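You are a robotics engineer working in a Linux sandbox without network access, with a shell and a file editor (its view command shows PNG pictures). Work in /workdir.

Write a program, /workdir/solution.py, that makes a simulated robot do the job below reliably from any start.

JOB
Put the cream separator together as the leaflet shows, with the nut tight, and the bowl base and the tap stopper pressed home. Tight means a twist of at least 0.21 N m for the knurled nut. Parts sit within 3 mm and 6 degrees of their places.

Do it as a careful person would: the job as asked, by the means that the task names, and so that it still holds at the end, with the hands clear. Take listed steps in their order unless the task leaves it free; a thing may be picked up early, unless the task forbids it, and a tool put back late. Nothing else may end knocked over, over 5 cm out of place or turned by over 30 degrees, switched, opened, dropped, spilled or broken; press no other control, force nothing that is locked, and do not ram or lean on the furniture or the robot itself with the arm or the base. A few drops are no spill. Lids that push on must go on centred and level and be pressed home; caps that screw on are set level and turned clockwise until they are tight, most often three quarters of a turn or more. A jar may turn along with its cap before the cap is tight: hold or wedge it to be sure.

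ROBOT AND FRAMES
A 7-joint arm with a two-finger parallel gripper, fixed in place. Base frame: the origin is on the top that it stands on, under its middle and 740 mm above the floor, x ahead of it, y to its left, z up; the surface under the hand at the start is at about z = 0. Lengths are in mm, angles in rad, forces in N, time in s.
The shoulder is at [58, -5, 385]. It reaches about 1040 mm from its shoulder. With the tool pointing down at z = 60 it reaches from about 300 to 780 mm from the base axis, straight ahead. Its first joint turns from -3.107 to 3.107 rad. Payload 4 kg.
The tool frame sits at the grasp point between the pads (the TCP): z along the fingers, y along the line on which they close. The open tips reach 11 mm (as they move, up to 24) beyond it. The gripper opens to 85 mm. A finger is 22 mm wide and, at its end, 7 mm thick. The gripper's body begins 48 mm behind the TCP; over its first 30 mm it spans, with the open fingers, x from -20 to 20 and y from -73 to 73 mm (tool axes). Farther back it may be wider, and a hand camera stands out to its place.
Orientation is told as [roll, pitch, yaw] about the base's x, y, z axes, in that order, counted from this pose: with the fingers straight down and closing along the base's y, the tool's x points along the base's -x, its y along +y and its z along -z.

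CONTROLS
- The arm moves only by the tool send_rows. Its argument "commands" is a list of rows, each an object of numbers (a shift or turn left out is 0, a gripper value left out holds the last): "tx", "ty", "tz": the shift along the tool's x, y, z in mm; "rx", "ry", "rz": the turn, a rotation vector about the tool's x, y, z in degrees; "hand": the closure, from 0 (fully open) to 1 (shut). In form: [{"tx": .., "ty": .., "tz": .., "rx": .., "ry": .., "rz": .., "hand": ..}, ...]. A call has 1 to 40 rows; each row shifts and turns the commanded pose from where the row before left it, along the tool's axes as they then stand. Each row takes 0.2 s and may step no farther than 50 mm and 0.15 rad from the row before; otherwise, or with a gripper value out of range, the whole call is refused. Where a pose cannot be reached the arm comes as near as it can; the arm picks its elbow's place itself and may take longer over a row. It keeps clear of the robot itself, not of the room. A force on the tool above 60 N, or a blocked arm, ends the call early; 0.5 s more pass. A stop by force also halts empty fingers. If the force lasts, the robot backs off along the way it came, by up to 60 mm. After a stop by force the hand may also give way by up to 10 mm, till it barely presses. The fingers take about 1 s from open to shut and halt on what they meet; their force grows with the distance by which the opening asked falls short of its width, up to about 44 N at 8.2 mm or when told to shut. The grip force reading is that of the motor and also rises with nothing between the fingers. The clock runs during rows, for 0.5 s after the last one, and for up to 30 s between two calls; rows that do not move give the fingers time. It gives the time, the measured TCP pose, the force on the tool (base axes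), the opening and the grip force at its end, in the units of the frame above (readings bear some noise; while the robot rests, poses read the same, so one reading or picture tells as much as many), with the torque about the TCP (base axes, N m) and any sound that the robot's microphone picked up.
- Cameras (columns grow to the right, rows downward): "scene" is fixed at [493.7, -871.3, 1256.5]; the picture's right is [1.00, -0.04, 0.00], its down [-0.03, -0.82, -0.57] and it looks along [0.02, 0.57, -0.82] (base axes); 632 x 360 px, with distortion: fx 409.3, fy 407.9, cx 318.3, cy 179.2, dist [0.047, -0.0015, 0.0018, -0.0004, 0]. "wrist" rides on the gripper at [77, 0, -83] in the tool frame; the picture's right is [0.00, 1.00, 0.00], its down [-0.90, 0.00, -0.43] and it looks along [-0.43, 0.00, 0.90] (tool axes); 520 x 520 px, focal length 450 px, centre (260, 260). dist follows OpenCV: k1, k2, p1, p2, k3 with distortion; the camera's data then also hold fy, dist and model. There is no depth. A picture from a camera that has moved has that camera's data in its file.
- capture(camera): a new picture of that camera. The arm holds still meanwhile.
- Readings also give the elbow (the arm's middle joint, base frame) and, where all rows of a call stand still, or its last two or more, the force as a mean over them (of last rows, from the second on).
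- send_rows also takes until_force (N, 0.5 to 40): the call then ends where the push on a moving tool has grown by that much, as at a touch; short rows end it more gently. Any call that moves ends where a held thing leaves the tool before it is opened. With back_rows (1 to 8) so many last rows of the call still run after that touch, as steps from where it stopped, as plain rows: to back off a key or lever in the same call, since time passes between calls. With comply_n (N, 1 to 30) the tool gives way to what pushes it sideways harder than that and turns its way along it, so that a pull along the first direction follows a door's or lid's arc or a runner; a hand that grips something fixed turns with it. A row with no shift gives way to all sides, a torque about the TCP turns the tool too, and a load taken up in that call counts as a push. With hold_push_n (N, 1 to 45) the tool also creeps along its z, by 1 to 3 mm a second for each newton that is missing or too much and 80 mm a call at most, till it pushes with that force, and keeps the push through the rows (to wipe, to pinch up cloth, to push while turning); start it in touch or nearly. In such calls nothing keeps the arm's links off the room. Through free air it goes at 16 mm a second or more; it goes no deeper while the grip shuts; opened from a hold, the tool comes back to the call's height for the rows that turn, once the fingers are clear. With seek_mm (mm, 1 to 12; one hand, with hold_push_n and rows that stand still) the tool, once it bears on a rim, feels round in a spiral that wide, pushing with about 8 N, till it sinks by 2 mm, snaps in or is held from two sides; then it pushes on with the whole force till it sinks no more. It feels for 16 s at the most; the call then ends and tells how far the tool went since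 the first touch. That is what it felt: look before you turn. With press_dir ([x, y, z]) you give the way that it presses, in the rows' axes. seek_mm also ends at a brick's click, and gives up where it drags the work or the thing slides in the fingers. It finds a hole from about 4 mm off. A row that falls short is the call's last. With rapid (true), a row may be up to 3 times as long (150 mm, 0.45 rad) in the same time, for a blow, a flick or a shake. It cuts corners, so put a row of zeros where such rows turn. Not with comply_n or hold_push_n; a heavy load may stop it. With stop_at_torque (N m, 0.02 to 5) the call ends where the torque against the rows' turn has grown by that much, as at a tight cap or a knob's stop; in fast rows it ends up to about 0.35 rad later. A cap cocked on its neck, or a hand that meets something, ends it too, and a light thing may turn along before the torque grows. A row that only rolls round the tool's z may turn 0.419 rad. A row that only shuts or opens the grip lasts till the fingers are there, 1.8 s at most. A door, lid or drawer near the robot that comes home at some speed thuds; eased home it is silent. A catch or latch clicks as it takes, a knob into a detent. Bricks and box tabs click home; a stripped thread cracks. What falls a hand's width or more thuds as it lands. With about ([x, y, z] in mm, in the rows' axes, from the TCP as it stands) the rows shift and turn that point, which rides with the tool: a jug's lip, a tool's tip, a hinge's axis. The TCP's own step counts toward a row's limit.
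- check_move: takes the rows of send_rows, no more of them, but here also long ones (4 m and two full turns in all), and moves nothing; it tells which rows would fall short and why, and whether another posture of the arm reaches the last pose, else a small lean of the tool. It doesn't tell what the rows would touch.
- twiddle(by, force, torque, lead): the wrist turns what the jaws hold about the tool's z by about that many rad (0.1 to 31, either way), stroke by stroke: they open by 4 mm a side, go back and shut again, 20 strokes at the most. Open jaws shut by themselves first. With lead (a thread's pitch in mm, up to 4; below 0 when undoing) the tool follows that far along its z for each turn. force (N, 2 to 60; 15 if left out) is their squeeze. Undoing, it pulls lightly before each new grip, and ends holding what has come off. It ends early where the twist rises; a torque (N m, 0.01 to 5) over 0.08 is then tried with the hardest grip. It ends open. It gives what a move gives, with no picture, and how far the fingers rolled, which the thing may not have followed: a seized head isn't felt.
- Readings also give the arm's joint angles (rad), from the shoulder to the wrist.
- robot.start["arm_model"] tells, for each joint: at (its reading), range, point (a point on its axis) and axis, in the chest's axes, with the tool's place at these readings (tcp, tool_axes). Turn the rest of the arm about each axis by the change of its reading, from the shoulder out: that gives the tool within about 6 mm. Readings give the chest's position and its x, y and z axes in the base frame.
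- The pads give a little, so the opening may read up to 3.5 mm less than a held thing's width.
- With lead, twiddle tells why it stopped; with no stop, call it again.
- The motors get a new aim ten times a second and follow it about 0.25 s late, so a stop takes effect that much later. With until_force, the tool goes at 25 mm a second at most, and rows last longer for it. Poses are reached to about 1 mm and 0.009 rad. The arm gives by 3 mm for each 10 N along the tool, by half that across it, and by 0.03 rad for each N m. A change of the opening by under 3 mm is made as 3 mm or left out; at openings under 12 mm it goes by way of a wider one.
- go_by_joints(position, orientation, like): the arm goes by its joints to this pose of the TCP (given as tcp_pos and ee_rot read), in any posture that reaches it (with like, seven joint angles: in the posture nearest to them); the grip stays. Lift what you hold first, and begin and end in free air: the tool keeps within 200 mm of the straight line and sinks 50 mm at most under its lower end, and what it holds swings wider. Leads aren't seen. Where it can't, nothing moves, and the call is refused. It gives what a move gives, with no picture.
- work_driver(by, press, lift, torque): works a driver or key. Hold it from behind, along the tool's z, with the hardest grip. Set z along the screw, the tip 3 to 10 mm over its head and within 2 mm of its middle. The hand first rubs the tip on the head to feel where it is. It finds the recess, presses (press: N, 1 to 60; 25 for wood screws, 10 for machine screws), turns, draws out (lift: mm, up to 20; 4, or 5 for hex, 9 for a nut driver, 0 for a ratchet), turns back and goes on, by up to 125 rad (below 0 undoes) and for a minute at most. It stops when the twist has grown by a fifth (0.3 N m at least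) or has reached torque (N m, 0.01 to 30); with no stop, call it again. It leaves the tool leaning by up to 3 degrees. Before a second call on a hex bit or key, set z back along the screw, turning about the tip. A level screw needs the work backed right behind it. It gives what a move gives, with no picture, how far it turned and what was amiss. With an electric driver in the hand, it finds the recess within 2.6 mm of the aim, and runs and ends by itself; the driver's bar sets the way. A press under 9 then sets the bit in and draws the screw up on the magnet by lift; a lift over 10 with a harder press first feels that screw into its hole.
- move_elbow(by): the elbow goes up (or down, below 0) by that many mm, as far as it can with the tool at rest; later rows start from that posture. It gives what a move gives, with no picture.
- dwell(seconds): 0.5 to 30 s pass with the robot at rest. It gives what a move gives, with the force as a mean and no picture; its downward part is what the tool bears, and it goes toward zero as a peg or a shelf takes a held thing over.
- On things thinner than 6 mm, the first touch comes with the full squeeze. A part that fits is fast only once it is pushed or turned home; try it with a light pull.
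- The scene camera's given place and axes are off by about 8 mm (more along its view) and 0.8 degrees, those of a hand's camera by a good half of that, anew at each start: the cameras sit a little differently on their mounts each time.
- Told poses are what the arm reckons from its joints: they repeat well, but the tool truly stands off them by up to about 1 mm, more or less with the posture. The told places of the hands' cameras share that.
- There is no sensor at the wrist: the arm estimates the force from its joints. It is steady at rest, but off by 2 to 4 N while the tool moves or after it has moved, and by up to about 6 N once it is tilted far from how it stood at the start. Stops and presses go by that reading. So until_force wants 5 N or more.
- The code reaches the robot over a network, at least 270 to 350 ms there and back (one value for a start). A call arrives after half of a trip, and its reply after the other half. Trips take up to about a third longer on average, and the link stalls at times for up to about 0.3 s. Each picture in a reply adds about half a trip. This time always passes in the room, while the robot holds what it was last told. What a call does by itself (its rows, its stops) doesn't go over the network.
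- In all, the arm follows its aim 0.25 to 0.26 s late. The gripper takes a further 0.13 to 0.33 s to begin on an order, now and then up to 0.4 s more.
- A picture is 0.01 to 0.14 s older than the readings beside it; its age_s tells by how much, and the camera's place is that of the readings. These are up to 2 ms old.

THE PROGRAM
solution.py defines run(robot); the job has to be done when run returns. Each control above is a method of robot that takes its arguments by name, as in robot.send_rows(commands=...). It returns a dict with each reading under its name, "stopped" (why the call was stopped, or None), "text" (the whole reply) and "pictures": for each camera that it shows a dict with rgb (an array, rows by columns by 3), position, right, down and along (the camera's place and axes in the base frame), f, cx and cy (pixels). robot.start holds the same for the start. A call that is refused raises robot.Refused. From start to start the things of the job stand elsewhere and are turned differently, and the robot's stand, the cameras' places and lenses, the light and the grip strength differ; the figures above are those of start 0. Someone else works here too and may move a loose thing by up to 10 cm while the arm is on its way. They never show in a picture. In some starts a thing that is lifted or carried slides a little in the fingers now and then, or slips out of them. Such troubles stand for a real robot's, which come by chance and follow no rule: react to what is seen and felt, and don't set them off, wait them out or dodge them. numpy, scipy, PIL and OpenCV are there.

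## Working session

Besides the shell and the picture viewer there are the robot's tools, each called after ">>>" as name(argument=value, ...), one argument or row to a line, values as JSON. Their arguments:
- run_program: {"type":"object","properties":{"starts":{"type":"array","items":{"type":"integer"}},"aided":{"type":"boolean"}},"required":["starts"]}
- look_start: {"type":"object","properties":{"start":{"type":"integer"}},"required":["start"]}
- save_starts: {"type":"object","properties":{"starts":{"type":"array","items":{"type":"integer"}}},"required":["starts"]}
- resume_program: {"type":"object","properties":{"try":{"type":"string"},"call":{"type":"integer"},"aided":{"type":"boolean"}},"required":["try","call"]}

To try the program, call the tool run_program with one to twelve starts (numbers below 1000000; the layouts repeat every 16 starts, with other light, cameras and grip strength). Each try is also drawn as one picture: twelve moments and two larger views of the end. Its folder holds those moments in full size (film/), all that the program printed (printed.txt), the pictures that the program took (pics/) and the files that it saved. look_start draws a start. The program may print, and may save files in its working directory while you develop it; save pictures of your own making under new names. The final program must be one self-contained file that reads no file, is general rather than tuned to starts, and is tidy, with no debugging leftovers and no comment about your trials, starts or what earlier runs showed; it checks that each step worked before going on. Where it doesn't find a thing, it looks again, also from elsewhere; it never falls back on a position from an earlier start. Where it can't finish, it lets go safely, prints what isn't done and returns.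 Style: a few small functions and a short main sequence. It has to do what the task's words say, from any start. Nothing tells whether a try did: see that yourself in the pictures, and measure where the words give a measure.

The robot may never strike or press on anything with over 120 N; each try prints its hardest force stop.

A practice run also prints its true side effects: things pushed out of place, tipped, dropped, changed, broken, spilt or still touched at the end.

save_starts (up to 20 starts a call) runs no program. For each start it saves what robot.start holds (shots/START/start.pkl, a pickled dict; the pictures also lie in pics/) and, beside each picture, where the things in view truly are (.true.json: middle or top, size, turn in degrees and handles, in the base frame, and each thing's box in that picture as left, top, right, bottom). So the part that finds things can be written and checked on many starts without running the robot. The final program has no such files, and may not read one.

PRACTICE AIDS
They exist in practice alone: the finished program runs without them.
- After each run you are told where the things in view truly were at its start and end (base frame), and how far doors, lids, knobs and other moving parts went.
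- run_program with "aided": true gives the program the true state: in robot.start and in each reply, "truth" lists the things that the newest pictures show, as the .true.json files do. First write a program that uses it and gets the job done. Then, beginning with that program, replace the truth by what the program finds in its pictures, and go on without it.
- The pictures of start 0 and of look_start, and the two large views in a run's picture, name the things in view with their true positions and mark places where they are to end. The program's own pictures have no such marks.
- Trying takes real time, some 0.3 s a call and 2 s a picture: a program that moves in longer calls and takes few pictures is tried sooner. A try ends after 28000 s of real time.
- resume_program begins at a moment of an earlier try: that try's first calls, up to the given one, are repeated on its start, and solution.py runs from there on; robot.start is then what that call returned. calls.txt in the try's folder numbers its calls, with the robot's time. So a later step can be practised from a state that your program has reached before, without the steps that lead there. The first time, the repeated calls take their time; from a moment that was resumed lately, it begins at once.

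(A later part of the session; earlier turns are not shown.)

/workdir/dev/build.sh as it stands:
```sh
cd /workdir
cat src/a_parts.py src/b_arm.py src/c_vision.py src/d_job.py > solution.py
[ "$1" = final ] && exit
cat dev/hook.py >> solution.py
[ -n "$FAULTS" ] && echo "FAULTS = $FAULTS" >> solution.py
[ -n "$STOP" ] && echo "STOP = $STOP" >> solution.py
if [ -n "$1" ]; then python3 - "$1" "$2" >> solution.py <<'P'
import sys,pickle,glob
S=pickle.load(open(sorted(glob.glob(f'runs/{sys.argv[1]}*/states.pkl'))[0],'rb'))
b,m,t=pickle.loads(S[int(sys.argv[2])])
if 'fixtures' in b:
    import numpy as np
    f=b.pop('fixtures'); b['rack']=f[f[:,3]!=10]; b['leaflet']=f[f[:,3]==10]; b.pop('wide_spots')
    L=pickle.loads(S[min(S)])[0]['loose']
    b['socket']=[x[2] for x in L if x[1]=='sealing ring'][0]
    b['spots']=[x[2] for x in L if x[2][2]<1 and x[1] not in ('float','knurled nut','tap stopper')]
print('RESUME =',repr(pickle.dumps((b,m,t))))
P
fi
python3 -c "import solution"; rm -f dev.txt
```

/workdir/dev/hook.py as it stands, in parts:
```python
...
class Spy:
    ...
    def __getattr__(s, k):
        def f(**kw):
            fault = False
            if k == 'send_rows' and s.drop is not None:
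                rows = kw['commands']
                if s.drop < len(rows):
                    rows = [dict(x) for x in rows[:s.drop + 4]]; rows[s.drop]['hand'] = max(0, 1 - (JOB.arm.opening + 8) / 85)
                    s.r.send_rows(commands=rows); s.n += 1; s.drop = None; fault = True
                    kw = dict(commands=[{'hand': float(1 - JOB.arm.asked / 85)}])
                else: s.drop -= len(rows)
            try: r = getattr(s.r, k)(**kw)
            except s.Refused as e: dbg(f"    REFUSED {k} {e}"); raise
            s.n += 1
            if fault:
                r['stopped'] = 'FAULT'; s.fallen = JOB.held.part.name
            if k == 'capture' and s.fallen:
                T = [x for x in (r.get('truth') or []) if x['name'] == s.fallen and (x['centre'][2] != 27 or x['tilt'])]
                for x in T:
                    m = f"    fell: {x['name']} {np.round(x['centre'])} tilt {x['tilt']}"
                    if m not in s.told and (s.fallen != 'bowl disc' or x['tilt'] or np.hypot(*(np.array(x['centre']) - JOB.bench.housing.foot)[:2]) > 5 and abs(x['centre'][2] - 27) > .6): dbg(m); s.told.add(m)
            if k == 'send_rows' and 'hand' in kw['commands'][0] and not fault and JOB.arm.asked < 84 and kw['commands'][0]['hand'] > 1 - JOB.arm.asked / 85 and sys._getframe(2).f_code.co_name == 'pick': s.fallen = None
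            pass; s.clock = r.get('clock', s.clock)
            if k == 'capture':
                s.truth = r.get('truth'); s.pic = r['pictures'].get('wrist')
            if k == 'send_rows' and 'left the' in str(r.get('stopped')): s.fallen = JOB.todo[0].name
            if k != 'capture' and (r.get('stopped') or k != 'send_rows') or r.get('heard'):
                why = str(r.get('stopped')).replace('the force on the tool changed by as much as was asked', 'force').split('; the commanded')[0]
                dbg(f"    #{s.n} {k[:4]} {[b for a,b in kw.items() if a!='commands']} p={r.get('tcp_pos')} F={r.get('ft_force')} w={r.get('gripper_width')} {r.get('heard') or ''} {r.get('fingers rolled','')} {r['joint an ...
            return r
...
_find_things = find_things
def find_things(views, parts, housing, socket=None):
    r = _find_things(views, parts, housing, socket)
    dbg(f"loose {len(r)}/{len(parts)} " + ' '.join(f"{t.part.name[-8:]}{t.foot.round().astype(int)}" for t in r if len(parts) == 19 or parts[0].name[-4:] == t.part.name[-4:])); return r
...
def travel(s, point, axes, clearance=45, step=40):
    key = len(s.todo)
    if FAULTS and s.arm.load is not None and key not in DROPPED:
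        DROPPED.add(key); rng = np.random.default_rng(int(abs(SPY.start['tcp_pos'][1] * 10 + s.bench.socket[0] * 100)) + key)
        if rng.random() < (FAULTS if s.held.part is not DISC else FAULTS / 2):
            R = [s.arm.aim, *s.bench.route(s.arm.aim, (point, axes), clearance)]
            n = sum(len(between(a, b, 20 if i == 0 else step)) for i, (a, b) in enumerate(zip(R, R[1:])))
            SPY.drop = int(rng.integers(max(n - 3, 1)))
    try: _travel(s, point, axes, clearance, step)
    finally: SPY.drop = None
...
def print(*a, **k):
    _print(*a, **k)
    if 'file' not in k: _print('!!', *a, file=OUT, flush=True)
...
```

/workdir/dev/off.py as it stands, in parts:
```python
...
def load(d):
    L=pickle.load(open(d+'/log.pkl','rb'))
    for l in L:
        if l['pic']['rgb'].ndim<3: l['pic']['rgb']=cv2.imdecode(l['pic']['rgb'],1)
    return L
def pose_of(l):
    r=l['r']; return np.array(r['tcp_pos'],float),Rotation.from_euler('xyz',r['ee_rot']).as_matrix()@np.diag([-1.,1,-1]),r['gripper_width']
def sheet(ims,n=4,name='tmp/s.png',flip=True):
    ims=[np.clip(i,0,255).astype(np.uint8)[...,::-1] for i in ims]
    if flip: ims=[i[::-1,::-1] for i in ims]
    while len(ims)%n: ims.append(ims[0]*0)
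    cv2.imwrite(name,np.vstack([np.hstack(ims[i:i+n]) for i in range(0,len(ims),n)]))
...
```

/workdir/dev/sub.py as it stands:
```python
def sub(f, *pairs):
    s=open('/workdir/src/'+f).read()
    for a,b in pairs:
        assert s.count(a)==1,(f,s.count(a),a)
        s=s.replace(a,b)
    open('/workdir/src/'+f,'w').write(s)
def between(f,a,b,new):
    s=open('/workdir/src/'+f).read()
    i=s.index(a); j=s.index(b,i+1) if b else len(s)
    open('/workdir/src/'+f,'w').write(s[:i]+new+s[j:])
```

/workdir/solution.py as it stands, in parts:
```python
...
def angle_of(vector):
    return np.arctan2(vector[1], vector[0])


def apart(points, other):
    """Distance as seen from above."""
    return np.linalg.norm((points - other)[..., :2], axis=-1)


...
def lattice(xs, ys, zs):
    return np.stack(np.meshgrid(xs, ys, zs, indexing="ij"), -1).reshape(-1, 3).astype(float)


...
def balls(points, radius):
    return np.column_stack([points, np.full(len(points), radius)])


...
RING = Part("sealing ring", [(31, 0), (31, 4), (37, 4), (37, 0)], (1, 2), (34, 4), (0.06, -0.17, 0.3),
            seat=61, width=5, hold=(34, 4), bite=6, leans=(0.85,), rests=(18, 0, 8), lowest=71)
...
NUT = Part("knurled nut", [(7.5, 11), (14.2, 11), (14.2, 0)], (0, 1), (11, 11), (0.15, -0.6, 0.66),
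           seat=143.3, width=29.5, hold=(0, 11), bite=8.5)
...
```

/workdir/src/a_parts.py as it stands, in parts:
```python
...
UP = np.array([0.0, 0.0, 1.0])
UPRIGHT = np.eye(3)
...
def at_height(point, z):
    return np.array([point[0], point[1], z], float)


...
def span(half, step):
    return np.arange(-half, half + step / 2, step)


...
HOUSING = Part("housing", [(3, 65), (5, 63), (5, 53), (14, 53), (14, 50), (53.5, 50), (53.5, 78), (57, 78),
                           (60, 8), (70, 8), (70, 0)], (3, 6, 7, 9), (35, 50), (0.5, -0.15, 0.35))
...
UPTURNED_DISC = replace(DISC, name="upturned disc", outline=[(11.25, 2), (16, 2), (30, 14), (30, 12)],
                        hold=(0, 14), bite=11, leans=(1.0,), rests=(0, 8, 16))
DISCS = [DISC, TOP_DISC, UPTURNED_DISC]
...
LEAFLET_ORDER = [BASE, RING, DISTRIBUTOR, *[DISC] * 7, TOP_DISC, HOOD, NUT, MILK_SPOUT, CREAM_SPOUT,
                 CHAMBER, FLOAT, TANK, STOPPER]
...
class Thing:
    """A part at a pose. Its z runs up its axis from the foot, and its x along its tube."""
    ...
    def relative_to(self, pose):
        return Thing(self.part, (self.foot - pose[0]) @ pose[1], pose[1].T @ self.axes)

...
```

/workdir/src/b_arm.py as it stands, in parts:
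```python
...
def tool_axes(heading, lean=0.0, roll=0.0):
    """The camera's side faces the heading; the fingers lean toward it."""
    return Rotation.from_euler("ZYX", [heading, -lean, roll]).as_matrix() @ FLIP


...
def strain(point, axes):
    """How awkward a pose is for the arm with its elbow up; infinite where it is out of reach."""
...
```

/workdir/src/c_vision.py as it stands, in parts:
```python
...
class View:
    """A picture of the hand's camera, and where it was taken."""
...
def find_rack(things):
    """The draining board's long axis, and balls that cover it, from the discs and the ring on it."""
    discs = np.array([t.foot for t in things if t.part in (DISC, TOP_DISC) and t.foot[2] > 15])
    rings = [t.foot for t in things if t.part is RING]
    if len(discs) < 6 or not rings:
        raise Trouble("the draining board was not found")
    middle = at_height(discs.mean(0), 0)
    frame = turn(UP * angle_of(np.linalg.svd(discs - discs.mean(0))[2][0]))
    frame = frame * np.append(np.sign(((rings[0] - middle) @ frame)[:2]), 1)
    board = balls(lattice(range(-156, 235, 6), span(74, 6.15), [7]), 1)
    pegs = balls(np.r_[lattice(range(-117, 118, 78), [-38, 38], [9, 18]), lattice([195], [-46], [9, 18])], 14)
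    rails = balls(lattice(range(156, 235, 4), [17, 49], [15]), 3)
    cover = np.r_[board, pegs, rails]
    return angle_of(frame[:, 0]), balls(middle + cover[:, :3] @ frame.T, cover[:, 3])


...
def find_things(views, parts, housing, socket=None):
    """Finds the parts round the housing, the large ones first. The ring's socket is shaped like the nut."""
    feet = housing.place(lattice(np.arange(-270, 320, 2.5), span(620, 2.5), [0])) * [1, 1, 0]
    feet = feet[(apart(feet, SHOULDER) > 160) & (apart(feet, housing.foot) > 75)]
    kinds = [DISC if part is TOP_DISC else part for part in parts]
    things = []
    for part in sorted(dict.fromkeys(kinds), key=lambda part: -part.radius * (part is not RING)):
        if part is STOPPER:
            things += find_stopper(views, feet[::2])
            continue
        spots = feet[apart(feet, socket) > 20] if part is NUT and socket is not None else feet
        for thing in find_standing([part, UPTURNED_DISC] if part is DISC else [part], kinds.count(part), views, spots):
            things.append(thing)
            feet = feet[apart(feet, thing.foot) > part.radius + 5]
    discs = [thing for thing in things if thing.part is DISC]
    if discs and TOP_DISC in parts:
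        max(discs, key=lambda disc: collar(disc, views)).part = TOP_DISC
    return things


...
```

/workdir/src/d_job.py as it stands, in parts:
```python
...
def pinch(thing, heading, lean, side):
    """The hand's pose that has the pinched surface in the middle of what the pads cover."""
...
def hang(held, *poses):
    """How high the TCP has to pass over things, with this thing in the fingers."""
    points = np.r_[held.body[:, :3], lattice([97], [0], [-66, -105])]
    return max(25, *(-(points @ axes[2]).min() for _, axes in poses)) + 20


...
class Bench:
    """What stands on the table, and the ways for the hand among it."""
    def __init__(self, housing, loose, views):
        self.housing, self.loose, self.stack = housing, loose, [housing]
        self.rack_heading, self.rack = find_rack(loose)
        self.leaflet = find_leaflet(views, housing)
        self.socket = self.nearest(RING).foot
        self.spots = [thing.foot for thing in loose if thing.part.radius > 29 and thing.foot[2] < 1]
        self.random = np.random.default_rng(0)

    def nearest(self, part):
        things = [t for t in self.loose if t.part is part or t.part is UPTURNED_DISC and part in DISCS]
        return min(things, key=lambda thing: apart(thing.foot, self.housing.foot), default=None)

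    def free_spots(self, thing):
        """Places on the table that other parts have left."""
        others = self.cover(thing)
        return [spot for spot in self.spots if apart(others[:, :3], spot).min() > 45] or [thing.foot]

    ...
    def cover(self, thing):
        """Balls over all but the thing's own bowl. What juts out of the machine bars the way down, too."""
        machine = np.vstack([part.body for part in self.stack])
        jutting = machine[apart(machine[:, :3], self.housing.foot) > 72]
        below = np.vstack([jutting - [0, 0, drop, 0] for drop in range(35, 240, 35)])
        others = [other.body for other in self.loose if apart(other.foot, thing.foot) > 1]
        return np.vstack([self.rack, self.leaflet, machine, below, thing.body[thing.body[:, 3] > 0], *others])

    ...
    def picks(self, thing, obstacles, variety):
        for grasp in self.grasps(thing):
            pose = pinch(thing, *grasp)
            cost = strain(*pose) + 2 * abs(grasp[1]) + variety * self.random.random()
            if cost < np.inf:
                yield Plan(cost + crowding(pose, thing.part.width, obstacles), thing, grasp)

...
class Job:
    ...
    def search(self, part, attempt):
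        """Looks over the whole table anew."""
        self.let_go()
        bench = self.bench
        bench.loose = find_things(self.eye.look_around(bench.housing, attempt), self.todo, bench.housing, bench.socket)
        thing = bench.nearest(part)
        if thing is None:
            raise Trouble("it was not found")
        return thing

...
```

```bash
cd /workdir; python3 - <<'P'
import sys; sys.path.insert(0,'dev')
from sub import sub
sub('dev/hook.py', ("not fault and JOB.arm.asked < 84 and", "not fault and (JOB.arm.asked or 85) < 84 and"))
P
ls runs | tail -14; sed -n '/== knurled nut/,$p' runs/040_start37/dev.txt | cut -c1-220 | head -70
```

```text
038_start24
039_start24
040_start32
040_start33
040_start34
040_start35
040_start36
040_start37
040_start38
040_start40
040_start41
040_start44
040_start45
040_start47
== knurled nut #348 t=646.1 real=1044 cpu=80
  [81] #352 loose NONE q=0.29/0.29 d=[-0.   0.7  0. ] turn=[-0. -0.  0.] at=[ 264.2 -350.4    0. ] 
!! knurled nut: it is not where it was
  [83] #361 seated NONE q=0.16/0.18 d=[1.5 0.3 0. ] turn=[ 2.5 -4.   0. ] at=[515.2  46.9 143.8] 
  [85] #366 seated NONE q=0.18/0.21 d=[ 0.7 -2.6 -3.2] turn=[ 4.4 -0.4 -0. ] at=[513.7  44.3 140.7] 
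loose 7/7 rled nut[ 264 -351    0]
  [94] #388 loose NONE q=0.32/0.32 d=[-0.4  0.9  0. ] turn=[-0. -0.  0.] at=[ 264.1 -350.5    0. ] 
!! knurled nut: it is not where it was
  [96] #397 seated NONE q=0.14/0.18 d=[ 2.1 -0.9 -3. ] turn=[ 2.5  3.7 -0. ] at=[514.3  45.6 140.8] 
  [98] #402 seated NONE q=0.20/0.20 d=[ 0.7 -2.7 -2.4] turn=[-0.  -0.1 -0. ] at=[513.7  43.4 141.3] 
    #415 go_b [[520.0, 0.0, 380.0], [0, 0, 3.141592653589793], [0, 0.3, 0, 1.6, 0, 1.25, 0]] p=[519.8, 0.4, 379.9] F=[-0.5, -1.6, -0.4] w=84.9   [0.061, 0.379, 0.093, 1.47, -0.037, 1.29, 0.033] None
loose 7/7 rled nut[560 116   0]
  [107] #426 loose q=0.85/0.85 d=[-0.2 -0.2 -0. ] turn=[ 0. -0.  0.] at=[559.3 115.4   0. ] 
  picked cost=1.8 swing=0.56 lean=-0.3 side=1 hold=11 w=28.5
    #432 send [] p=[563.6, 120.4, 195.5] F=[1.3, -0.9, 1.3] w=20.8    FAULT
!! knurled nut: it slipped out of the fingers
  [109] #441 seated NONE q=0.17/0.18 d=[1.6 0.5 0.4] turn=[ 2.7 -4.   0. ] at=[515.3  47.1 144.3] 
  [111] #446 seated NONE q=0.16/0.21 d=[ 0.4 -2.6 -3. ] turn=[ 4.5 -0.3 -0. ] at=[513.4  44.4 140.8] 
loose 7/7 rled nut[ 260 -352    0]
  [120] #468 loose NONE q=0.38/0.38 d=[ 5.4 -0.5 -0. ] turn=[ 0. -0. -0.] at=[ 265.7 -352.     0. ] 
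!! knurled nut: it is not where it was
  [122] #477 seated NONE q=0.19/0.19 d=[ 2.6 -1.2 -2.4] turn=[-0.2 -0.4  0. ] at=[515.6  44.9 141.4] 
  [124] #482 seated NONE q=0.16/0.20 d=[ 0.8 -2.8 -2.6] turn=[ 2.2 -4.2 -0. ] at=[514.5  43.7 141.2] 
loose 7/7 rled nut[554 121   0]
  [133] #503 loose q=0.88/0.88 d=[-0.4 -0.2 -0. ] turn=[ 0. -0.  0.] at=[553.3 121.    0.1] 
  picked cost=1.5 swing=0.81 lean=-0.15 side=1 hold=11 w=29.4
  [134] #510 held q=0.64/0.64 d=[-0.4 -0.4  0. ] turn=[-0.  0. -0.] at=[512.7  45.9 168. ] 
  lowered ok swing=-0.10 lean=-0.15 dz=-4.4 miss=[-0.6 -0.3]
  [136] #519 seated NONE q=0.71/0.71 d=[ 0.2  0.2 -8. ] turn=[ 0.5 -0.7 -0. ] at=[513.3  46.4 135.8] 
  [138] #524 seated NONE q=0.34/0.47 d=[-0.4 -0.3 -7.2] turn=[2.2 4.3 0. ] at=[511.7  46.2 136.6] 
loose 7/7 rled nut[ 379 -352    0]
  [147] #548 loose NONE q=0.28/0.28 d=[-1.2 -2.3 -0. ] turn=[ 0. -0. -0.] at=[ 378.3 -354.7    0. ] 
!! knurled nut: it is not where it was
  [149] #557 seated NONE q=0.76/0.76 d=[ 0.2  0.1 -8.4] turn=[ 0.2 -1.2  0. ] at=[513.4  46.2 135.4] 
  [151] #562 seated NONE q=0.63/0.63 d=[ 0.1 -0.2 -7.5] turn=[-0.6  0.5  0. ] at=[512.9  45.7 136.2] 
    #571 go_b [[520.0, 0.0, 380.0], [0, 0, 3.141592653589793], [0, 0.3, 0, 1.6, 0, 1.25, 0]] p=[519.6, 0.2, 380.3] F=[0.2, -0.1, 0.9] w=85.2   [0.079, 0.38, 0.119, 1.468, -0.044, 1.295, 0.047] None
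loose 7/7 rled nut[ 263 -353    0]
  [160] #587 loose NONE q=0.34/0.34 d=[1.7 2.6 0. ] turn=[-0.  0.  0.] at=[ 264.3 -350.1    0. ] 
!! knurled nut: it is not where it was
  [162] #596 seated NONE q=0.70/0.70 d=[ 0.3 -0.1 -8.1] turn=[-0.3 -1.   0. ] at=[513.4  45.9 135.7] 
  [164] #601 seated NONE q=0.50/0.76 d=[ 0.1  0.  -8.2] turn=[-2.2 -3.6 -0. ] at=[513.7  45.6 135.6] 
!! Stopped: the knurled nut could not be put in. Not done: knurled nut, milk spout, cream spout, float chamber, float, milk tank, tap stopper.
end #603 t=1183.8 real=1624 cpu=180Traceback (most recent call last):
  File "<stdin>", line 3, in <module>
  File "/workdir/dev/sub.py", line 2, in sub
    s=open('/workdir/src/'+f).read()
      ~~~~^^^^^^^^^^^^^^^^^^^
FileNotFoundError: [Errno 2] No such file or directory: '/workdir/src/dev/hook.py'
```

```bash
cd /workdir; for s in 33 47; do echo "--- $s"; sed -n '/== knurled nut/,$p' runs/040_start$s/dev.txt | cut -c1-220 | head -30; done; echo; tail -25 runs/040_start40/dev.txt | cut -c1-220
```

```text
--- 33
== knurled nut #439 t=891.5 real=1309 cpu=134
  [107] #442 loose q=0.88/0.88 d=[-0.  -0.1  0. ] turn=[-0.  0.  0.] at=[466.2 153.    0. ] 
  picked cost=0.2 swing=0.94 lean=0 side=1 hold=11 w=30.0
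  [108] #449 held q=0.65/0.65 d=[-1.2  0.5  0. ] turn=[ 0.  0. -0.] at=[510.5  46.5 167.1] 
    #451 send [7] p=[512.8, 45.7, 168.6] F=[-1.4, 0.2, 2.1] w=30.0    stopped in row 3: force
  lowered ok swing=-0.11 lean=0.00 dz=-1.1 miss=[-0.6  0.3]
  [110] #458 seated q=0.77/0.77 d=[-0.1 -0.1 -0.3] turn=[-0.1  0.1 -0. ] at=[512.1  45.7 142.8] 
    #483 send [0.25] p=[512.5, 45.4, 163.7] F=[-2.3, -0.2, 0.8] w=28.4    stopped in row 8: the torque grew by the amount asked
    #486 twid [8, 20, 0.4, 1.5] p=[512.1, 45.5, 161.7] F=[-1.6, 2.2, 0.9] w=44.4  7.994  None
  [112] #492 seated q=0.75/0.75 d=[-0.1  0.1  2.1] turn=[ 0.1 -0.9  0. ] at=[512.2  45.9 135.4] 
end #494 t=1055.3 real=1997 cpu=137
--- 47
== knurled nut #346 t=651.4 real=1029 cpu=78
  [81] #349 loose q=0.87/0.87 d=[ 0.  -0.3 -0. ] turn=[ 0. -0.  0.] at=[426.7 -45.8   0.1] 
  picked cost=0.1 swing=0.15 lean=0 side=1 hold=11 w=29.6
  [82] #356 held q=0.67/0.77 d=[-1.8  0.9  0. ] turn=[-0.  0. -0.] at=[509.8  47.9 166.4] 
    #358 send [7] p=[512.9, 46.1, 169.8] F=[-0.9, -0.2, -1.2] w=28.8    stopped in row 3: force
  lowered ok swing=-0.07 lean=-0.00 dz=-1.0 miss=[-0.6  0.2]
  [84] #365 seated q=0.79/0.79 d=[-0.  -0.2 -0.3] turn=[ 0.2 -0.6  0. ] at=[512.1  46.6 143.1] 
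    #374 send [0.25] p=[513.1, 46.8, 168.3] F=[-0.1, -0.5, -0.3] w=30.0    stopped in row 4: the torque grew by the amount asked
    #377 twid [8, 20, 0.4, 1.5] p=[512.7, 45.7, 166.4] F=[-0.1, 0.9, 0.0] w=44.7  7.994  None
  [86] #383 seated q=0.81/0.81 d=[ 0.2 -0.2  6.8] turn=[ 0.2 -0.5  0. ] at=[512.3  46.6 140.5] 
end #385 t=751.2 real=1398 cpu=80

  [71] #270 seated NONE q=0.70/0.70 d=[ 0.5  0.4 -3.8] turn=[-0.4  0.8 -0. ] at=[512.8  47.1  82.7] 
  [73] #275 seated NONE q=0.66/0.66 d=[ 0.7  0.1 -3.5] turn=[-0.2  0.6 -0. ] at=[513.   46.8  83. ] 
loose 13/13 owl disc[ 330 -323   20] owl disc[ 382 -378   20] owl disc[ 438 -323   20] ned disc[ 368 -140    0] top disc[ 497 -160   20]
!! bowl disc: it is out of reach
  [83] #300 seated NONE q=0.70/0.71 d=[ 0.7  0.4 -3.3] turn=[-0.3  0.6 -0. ] at=[513.   47.   83.3] 
  [85] #305 seated NONE q=0.69/0.69 d=[ 0.7  0.4 -3.8] turn=[ 0.5 -0.2  0. ] at=[513.1  47.   82.7] 
loose 13/13 owl disc[ 382 -378   20] owl disc[ 438 -324   20] owl disc[ 329 -323   20] ned disc[ 368 -140    0] top disc[ 497 -161   20]
!! bowl disc: it is out of reach
  [95] #330 seated NONE q=0.70/0.71 d=[ 0.7  0.4 -3.3] turn=[-0.6  0.1 -0. ] at=[513.   47.   83.2] 
  [97] #335 seated NONE q=0.70/0.70 d=[ 0.6  0.5 -4.2] turn=[ 0.3  0.4 -0. ] at=[512.9  47.2  82.3] 
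    #344 go_b [[520.0, 0.0, 380.0], [0, 0, 3.141592653589793], [0, 0.3, 0, 1.6, 0, 1.25, 0]] p=[519.9, -0.2, 379.2] F=[-0.2, -0.3, -0.7] w=85.2   [0.068, 0.384, 0.105, 1.466, -0.04, 1.297, 0.038] None
loose 13/13 owl disc[ 329 -323   20] owl disc[ 438 -324   20] top disc[ 497 -160   20] owl disc[ 382 -378   20] ned disc[ 368 -140    0]
!! bowl disc: it is out of reach
  [107] #363 seated NONE q=0.70/0.71 d=[ 0.6  0.4 -3.7] turn=[0.2 0.6 0. ] at=[512.9  47.1  82.8] 
  [109] #368 seated NONE q=0.69/0.70 d=[ 0.8  0.3 -3.7] turn=[-0.  -0.3  0. ] at=[513.1  46.9  82.8] 
loose 13/13 owl disc[ 329 -323   20] owl disc[ 438 -324   20] owl disc[ 382 -378   20] ned disc[ 368 -140    0] top disc[ 497 -161   20]
!! bowl disc: it is out of reach
  [119] #393 seated NONE q=0.70/0.70 d=[ 0.7  0.4 -3.3] turn=[-0.4  0.1 -0. ] at=[513.   47.1  83.2] 
  [121] #398 seated NONE q=0.70/0.70 d=[ 0.6  0.1 -3.6] turn=[0.2 0.3 0. ] at=[512.9  46.8  82.9] 
loose 13/13 owl disc[ 329 -323   20] owl disc[ 382 -378   20] owl disc[ 438 -324   20] ned disc[ 368 -140    0] top disc[ 497 -161   20]
!! bowl disc: it is out of reach
  [131] #423 seated NONE q=0.70/0.71 d=[ 0.8  0.3 -3.2] turn=[0.4 0.1 0. ] at=[513.1  47.   83.3] 
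  [133] #428 seated NONE q=0.69/0.70 d=[ 0.8  0.2 -3.5] turn=[-0.1 -0.3  0. ] at=[513.2  46.9  83. ] 
!! Stopped: the bowl disc could not be put in. Not done: bowl disc, bowl disc, bowl disc, bowl disc, top disc, bowl hood, knurled nut, milk spout, cream spout, float chamber, float, milk tank, tap stopper.
end #430 t=914.8 real=1323 cpu=221
```

```bash
cd /workdir; sed -i 's/not fault and JOB.arm.asked < 84 and/not fault and (JOB.arm.asked or 85) < 84 and/' dev/hook.py; ls runs/040_start37; for f in runs/0[2-4]*/dev.txt; do grep -H -B1 "slipped" $f | grep -v FAULT | grep -A1 "left the" | cut -c1-200; done | head -70
```

```text
calls.txt
dev.txt
film
film.png
log.pkl
pics
printed.txt
solution.py
states.pkl
runs/027_start0/dev.txt-    #117 send_rows [('until_force', 7)] p=[512.7, 45.9, 113.4] F=[-0.2, -0.4, 0.1] w=49.3 heard=None  stopped in row 9: the held thing left the tool; the commanded pose is now 
runs/027_start0/dev.txt:!! bowl disc: it slipped out of the fingers
runs/035_start1/dev.txt-    #134 send [] p=[432.1, -206.3, 61.0] F=[-0.2, -1.4, -1.7] w=47.7   stopped in row 4: the held thing left the tool
runs/035_start1/dev.txt:!! bowl disc: it slipped out of the fingers
runs/036_start19/dev.txt-    #77 send [] p=[355.7, -401.3, 139.5] F=[-0.2, 1.4, -0.9] w=0.0   stopped in row 4: the held thing left the tool +3.3s
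runs/036_start19/dev.txt:!! sealing ring: it slipped out of the fingers
runs/036_start24/dev.txt-    #204 send [] p=[498.4, 12.5, 191.5] F=[-0.2, 0.3, -0.1] w=48.0 thud  stopped in row 8: the held thing left the tool +7.4s
runs/036_start24/dev.txt:!! bowl disc: it slipped out of the fingers
runs/036_start25/dev.txt-    #529 send [] p=[324.7, -139.2, 265.2] F=[0.9, -1.3, -2.2] w=0.0 thud  stopped in row 4: the held thing left the tool +5.1s
runs/036_start25/dev.txt:!! milk tank: it slipped out of the fingers
runs/036_start26/dev.txt-    #152 send [] p=[538.5, -193.6, 58.8] F=[1.9, -0.3, -1.5] w=47.2   stopped in row 4: the held thing left the tool +1.4s
runs/036_start26/dev.txt:!! bowl disc: it slipped out of the fingers
runs/040_start36/dev.txt-    #809 send [] p=[675.8, -39.8, 210.9] F=[-3.5, 2.2, 1.0] w=50.0 thud   stopped in row 9: the held thing left the tool
runs/040_start36/dev.txt:!! bowl disc: it slipped out of the fingers
```

```bash
cd /workdir; python3 - <<'P'
import pickle
L=pickle.load(open('runs/040_start37/log.pkl','rb'))
for i in (107,120,133,134,136,149):
    T=[x for x in (L[i]['truth'] or []) if 'nut' in x['name']]
    print(i,T)
P
cat dev/show.py; cat dev/off.py
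```

```text
107 []
120 []
133 []
134 []
136 []
149 []
import sys,glob
sys.path.insert(0,'/workdir/dev')
from off import *
exec(open('/workdir/src/a_parts.py').read()+open('/workdir/src/b_arm.py').read()+open('/workdir/src/c_vision.py').read())
P={p.name:p for p in LEAFLET_ORDER+[UPTURNED_DISC]}
d=sorted(glob.glob(f'/workdir/runs/{sys.argv[1]}*'))[0]
L=load(d); ims=[]
for i in map(int,sys.argv[2:]):
    l=L[i]; p,a,w=pose_of(l); v=View(l['pic'],(p,a),w,l['mount']); im=l['pic']['rgb'].copy()
    im=(255*(im/255.)**0.7).astype(np.uint8)
    if 'seen' in l:
        for key,c in (('guess',(255,0,0)),('seen',(0,255,0))):
            t=Thing(P[l['part']],*l[key]); pts,_=visible_edges(t,v)
            for q in v.pixels(t.place(pts))[::2]: 
                x,y=int(round(q[0])),int(round(q[1]))
                if 0<=x<520 and 0<=y<520: cv2.circle(im,(x,y),1,c,-1)
    im=np.ascontiguousarray(im); cv2.putText(im,f"{i} {l['name']}",(5,15),0,0.5,(255,255,0),1)
    ims.append(im)
sheet(ims,min(len(ims),3),name='/workdir/tmp/s.png',flip=False)
import pickle,sys,time
sys.path.insert(0,'/workdir/dev')
import numpy as np,cv2
from scipy.spatial.transform import Rotation
np.set_printoptions(precision=2,suppress=True,linewidth=200)
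def load(d):
    L=pickle.load(open(d+'/log.pkl','rb'))
    for l in L:
        if l['pic']['rgb'].ndim<3: l['pic']['rgb']=cv2.imdecode(l['pic']['rgb'],1)
    return L
def pose_of(l):
    r=l['r']; return np.array(r['tcp_pos'],float),Rotation.from_euler('xyz',r['ee_rot']).as_matrix()@np.diag([-1.,1,-1]),r['gripper_width']
def sheet(ims,n=4,name='tmp/s.png',flip=True):
    ims=[np.clip(i,0,255).astype(np.uint8)[...,::-1] for i in ims]
    if flip: ims=[i[::-1,::-1] for i in ims]
    while len(ims)%n: ims.append(ims[0]*0)
    cv2.imwrite(name,np.vstack([np.hstack(ims[i:i+n]) for i in range(0,len(ims),n)]))
def truth_of(L,i=0):
    T={}
    for t in L[i]['truth']:
        c=np.array(t['centre'],float); c[2]=t['foot_top_z'][0]; y=np.radians(t['yaw'])
        if 'spout' in t['name']: c[:2]+=29*np.array([np.sin(y),-np.cos(y)])
        T.setdefault(t['name'],[]).append((c,y+np.pi/2))
    return T
```

```bash
cd /workdir; python3 - <<'P'
import sys; sys.path.insert(0,'dev')
from off import *
L=load('runs/040_start37')
ims=[]
for i in (81,107,133,134,136,149):
    im=L[i]['pic']['rgb']; im=(255*(im/255.)**0.7).astype(np.uint8)
    ims.append(im)
sheet(ims,3,flip=False)
P
```

```text
(no output)
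```

View /workdir/tmp/s.png

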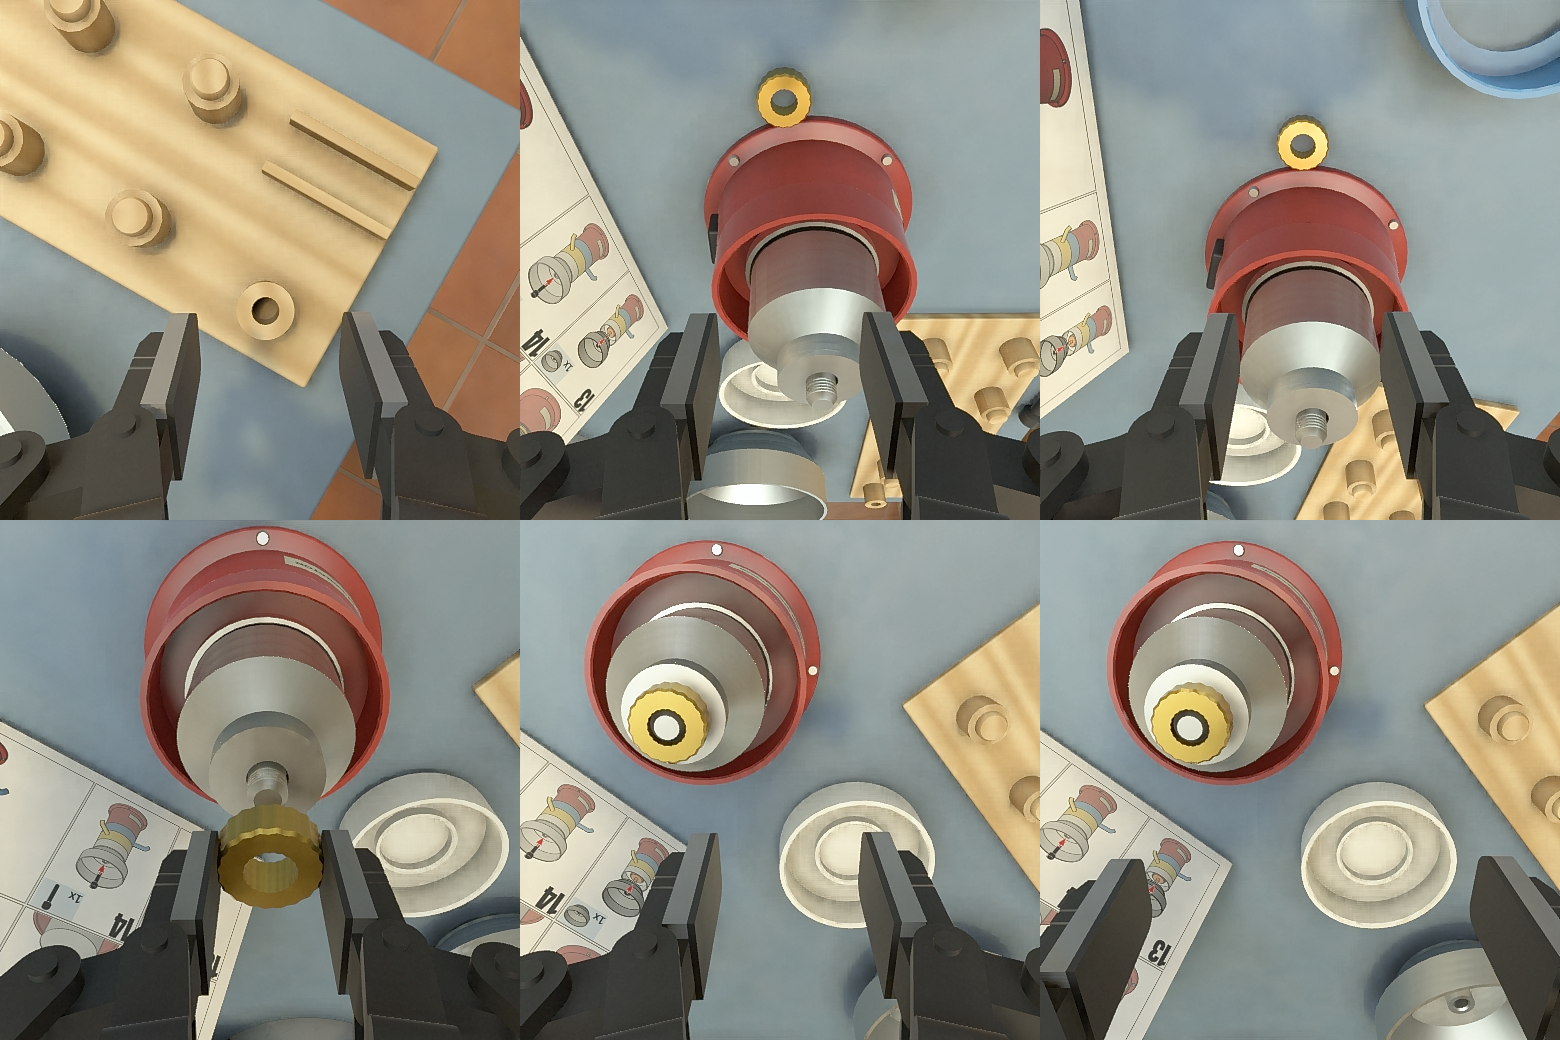

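```bash
cd /workdir; cat > dev/state.py <<'P'
import sys,glob,pickle
sys.path.insert(0,'/workdir/dev')
from off import *
exec(''.join(open('/workdir/src/'+f).read() for f in ('a_parts.py','b_arm.py','c_vision.py','d_job.py')))
P={p.name:p for p in LEAFLET_ORDER+[HOUSING]+DISCS}
def unpack(v):
    if isinstance(v, tuple) and v and isinstance(v[0], str): return Thing(P[v[1]], v[2], v[3]) if v[0] == 'T' else P[v[1]]
    if isinstance(v, list): return [unpack(x) for x in v]
    return v
def state(run,n=-1):
    S=pickle.load(open(f'/workdir/runs/{run}/states.pkl','rb'))
    b,m,t=pickle.loads(S[sorted(S)[n]] if n not in S else S[n])
    bench=Bench.__new__(Bench); bench.__dict__.update({k:unpack(v) for k,v in b.items()})
    return bench,m,unpack(t)
def view_of(l):
    p,a,w=pose_of(l); return View(l['pic'],(p,a),w,l['mount'])
P
cat > tmp/a.py <<'P'
exec(open('/workdir/dev/state.py').read())
b,m,t=state('040_start37'); print(b.socket)
b,m,t=state('040_start40')
print(b.housing.foot,[ (x.part.name,x.foot.round()) for x in b.loose], b.spots)
d=Thing(UPTURNED_DISC,np.array([368.,-140,0]),UPRIGHT); b.loose.append(d)
print(b.free_spots(d))
for p in sorted(b.picks(d,b.cover(d),0),key=lambda p:p.cost): 
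    s=pinch(d,*p.grasp); held=d.relative_to(s)
    print(round(p.cost,1),np.round(p.grasp,2),strain(*s),[round(strain(s[0]+UP*z,s[1]),1) for z in (50,100,150,200)], hang(held,s,s))
for spot in b.free_spots(d):
    print([round(strain(at_height(spot,62),tool_axes(h,-1.0)),1) for h in span(3,.25)])
P
python3 tmp/a.py; grep -n "Not done\|fell\|FAULT" runs/040_start41/dev.txt | cut -c1-200;  grep -n -B6 -A3 "60 N\|above" runs/040_start41/dev.txt | cut -c1-220 | head -40
```

```text
[ 322.66 -406.25   17.99]
[512.32  46.67   0.27] [('milk tank', array([ 199., -162.,    0.])), ('milk spout', array([656., 118.,  -0.])), ('cream spout', array([702., 413.,   0.])), ('float chamber', array([413., -27.,   0.])), ('bowl hood', array([822., 124.,   0.])), ('bowl disc', array([ 382., -378.,   20.])), ('bowl disc', array([ 438., -324.,   20.])), ('bowl disc', array([ 385., -269.,   20.])), ('top disc', array([ 497., -161.,   20.])), ('bowl disc', array([ 329., -323.,   20.])), ('float', array([770., 212.,   0.])), ('knurled nut', array([ 653., -130.,    0.])), ('tap stopper', array([298., -69.,   5.]))] [array([ 199.17, -162.11,    0.13]), array([656.02, 118.43,   0.04]), array([702.13, 412.81,   0.03]), array([413.57, -27.37,   0.14]), array([731.49,  11.52,   0.11]), array([822.31, 124.1 ,   0.05]), array([596.6 , -41.25,   0.03])]
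[array([656.02, 118.43,   0.04]), array([731.49,  11.52,   0.11]), array([596.6 , -41.25,   0.03])]
127.8 [-1.06  1.    1.  ] 0.6730005076137584 [inf, inf, inf, inf] 45
185.2 [-1.32  1.    1.  ] 0.9427786097352359 [np.float64(1.1), inf, inf, inf] 45
465.8 [0.25 1.   1.  ] 0.5609720143640688 [np.float64(1.7), inf, inf, inf] 45
482.8 [0.51 1.   1.  ] 1.062501559731587 [np.float64(1.3), inf, inf, inf] 45
[inf, inf, inf, np.float64(0.6), np.float64(0.5), np.float64(0.4), np.float64(0.3), np.float64(2.0), inf, inf, inf, inf, inf, inf, inf, inf, inf, inf, inf, np.float64(0.5), np.float64(0.3), np.float64(0.4), np.float64(0.5), inf, inf]
[inf, inf, np.float64(0.6), np.float64(0.5), np.float64(0.4), np.float64(0.9), inf, inf, inf, inf, inf, inf, inf, inf, inf, inf, inf, inf, inf, np.float64(1.3), np.float64(0.4), np.float64(0.5), np.float64(0.6), inf, inf]
[inf, inf, np.float64(0.6), np.float64(0.5), np.float64(0.4), np.float64(0.3), np.float64(0.2), np.float64(1.8), inf, inf, inf, inf, inf, inf, inf, inf, np.float64(2.9), np.float64(0.4), np.float64(0.2), np.float64(0.3), np.float64(0.4), np.float64(0.5), inf, inf, inf]
21:    #105 send [] p=[684.9, -29.1, 208.5] F=[-2.7, -1.3, 0.0] w=11.5    FAULT
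23:    fell: milk distributor [733. -25.  19.] tilt 112
51:!! Stopped: the milk distributor could not be put in. Not done: milk distributor, bowl disc, bowl disc, bowl disc, bowl disc, bowl disc, bowl disc, bowl disc, top disc, bowl hood, knurled nut, milk
4-  [20] #51 loose q=0.76/0.76 d=[0.2 0.4 0. ] turn=[ 0. -0.  0.] at=[905.4 168.8   0.1] 
5-  picked cost=1.5 swing=0.05 lean=0.6 side=1 hold=90 w=13.7
6-  [21] #58 held q=0.70/0.79 d=[0.2 0.5 0. ] turn=[ 0.3 -0.   0. ] at=[513.3  48.2 115.9] 
7-    #61 send [7] p=[509.4, 43.8, 142.5] F=[1.4, 2.5, 3.0] w=13.7    stopped in row 7: force
8-  lowered ok swing=0.42 lean=0.60 dz=0.2 miss=[ 0.1 -0.7]
9-  [23] #68 seated q=0.85/0.85 d=[ 0.1 -0.4  1.4] turn=[ 0.1 -0.1 -0. ] at=[513.5  46.7  55.3] 
10:    #72 send [40] p=[516.5, 46.9, 169.2] F=[-1.8, -1.2, 1.6] w=0.0 snap   stopped in row 7: the force on the tool passed its limit at 60 N (the readings are from after the stop)
11-== sealing ring #72 t=161.3 real=346 cpu=44
12-  [24] #77 loose q=0.73/0.73 d=[ 0.3 -0.  -0. ] turn=[ 0. -0. -0.] at=[ 328.5 -418.5   18. ] err [ 0.5  0.5 -0. ] tilt 0
13-  picked cost=34.1 swing=-1.37 lean=0.85 side=-1 hold=4 w=5.5
```

```bash
cd /workdir; python3 - <<'P'
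import sys; sys.path.insert(0,'dev')
from sub import sub
sub('c_vision.py',
('''    """The draining board's long axis, and balls that cover it, from the discs and the ring on it."""''',
 '''    """The draining board's long axis, its pegs and balls that cover it, from the discs and the ring on it."""'''),
('''    board = balls(lattice(range(-156, 235, 6), span(74, 6.15), [7]), 1)
    pegs = balls(np.r_[lattice(range(-117, 118, 78), [-38, 38], [9, 18]), lattice([195], [-46], [9, 18])], 14)
    rails = balls(lattice(range(156, 235, 4), [17, 49], [15]), 3)
    cover = np.r_[board, pegs, rails]
    return angle_of(frame[:, 0]), balls(middle + cover[:, :3] @ frame.T, cover[:, 3])
''','''    pegs = np.r_[lattice(range(-117, 118, 78), [-38, 38], [9, 18]), lattice([195], [-46], [9, 18])]
    board, rails = lattice(range(-156, 235, 6), span(74, 6.15), [7]), lattice(range(156, 235, 4), [17, 49], [15])
    pegs, board, rails = (middle + points @ frame.T for points in (pegs, board, rails))
    return angle_of(frame[:, 0]), pegs, np.r_[balls(board, 1), balls(pegs, 14), balls(rails, 3)]
'''),
('''def find_things(views, parts, housing, socket=None):
    """Finds the parts round the housing, the large ones first. The ring's socket is shaped like the nut."""''',
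'''def find_things(views, parts, housing, pegs=()):
    """Finds the parts round the housing, the large ones first. Bare pegs are shaped like the nut."""'''),
('''        spots = feet[apart(feet, socket) > 20] if part is NUT and socket is not None else feet
''','''        spots = feet
        for peg in pegs if part is NUT else ():
            spots = spots[apart(spots, peg) > 24]
'''))
sub('d_job.py',
("self.rack_heading, self.rack = find_rack(loose)","self.rack_heading, self.pegs, self.rack = find_rack(loose)"),
("        self.socket = self.nearest(RING).foot\n",""),
("bench.housing, bench.socket)","bench.housing, bench.pegs)"))
P
sed -i 's/def find_things(views, parts, housing, socket=None)/def find_things(views, parts, housing, pegs=())/; s/_find_things(views, parts, housing, socket)/_find_things(views, parts, housing, pegs)/; s/s.bench.socket\[0\]/s.bench.pegs[-1][0]/' dev/hook.py
python3 - <<'P'
s=open('/workdir/dev/build.sh').read()
a=s.index("if 'fixtures' in b:"); b=s.index("print('RESUME")
s=s[:a]+"if 'socket' in b:\n    r=b['rack']; b['pegs']=r[r[:,3]==14,:3]\n"+s[b:]
open('/workdir/dev/build.sh','w').write(s)
P
bash dev/build.sh; tail -3 solution.py
```

```text
    finally:
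        dbg(f"end #{SPY.n} t={SPY.clock} real={time.time()-T0:.0f} cpu={time.process_time():.0f}")
        pickle.dump(LOG, open('log.pkl', 'wb')); pickle.dump(STATES, open('states.pkl', 'wb'))
```

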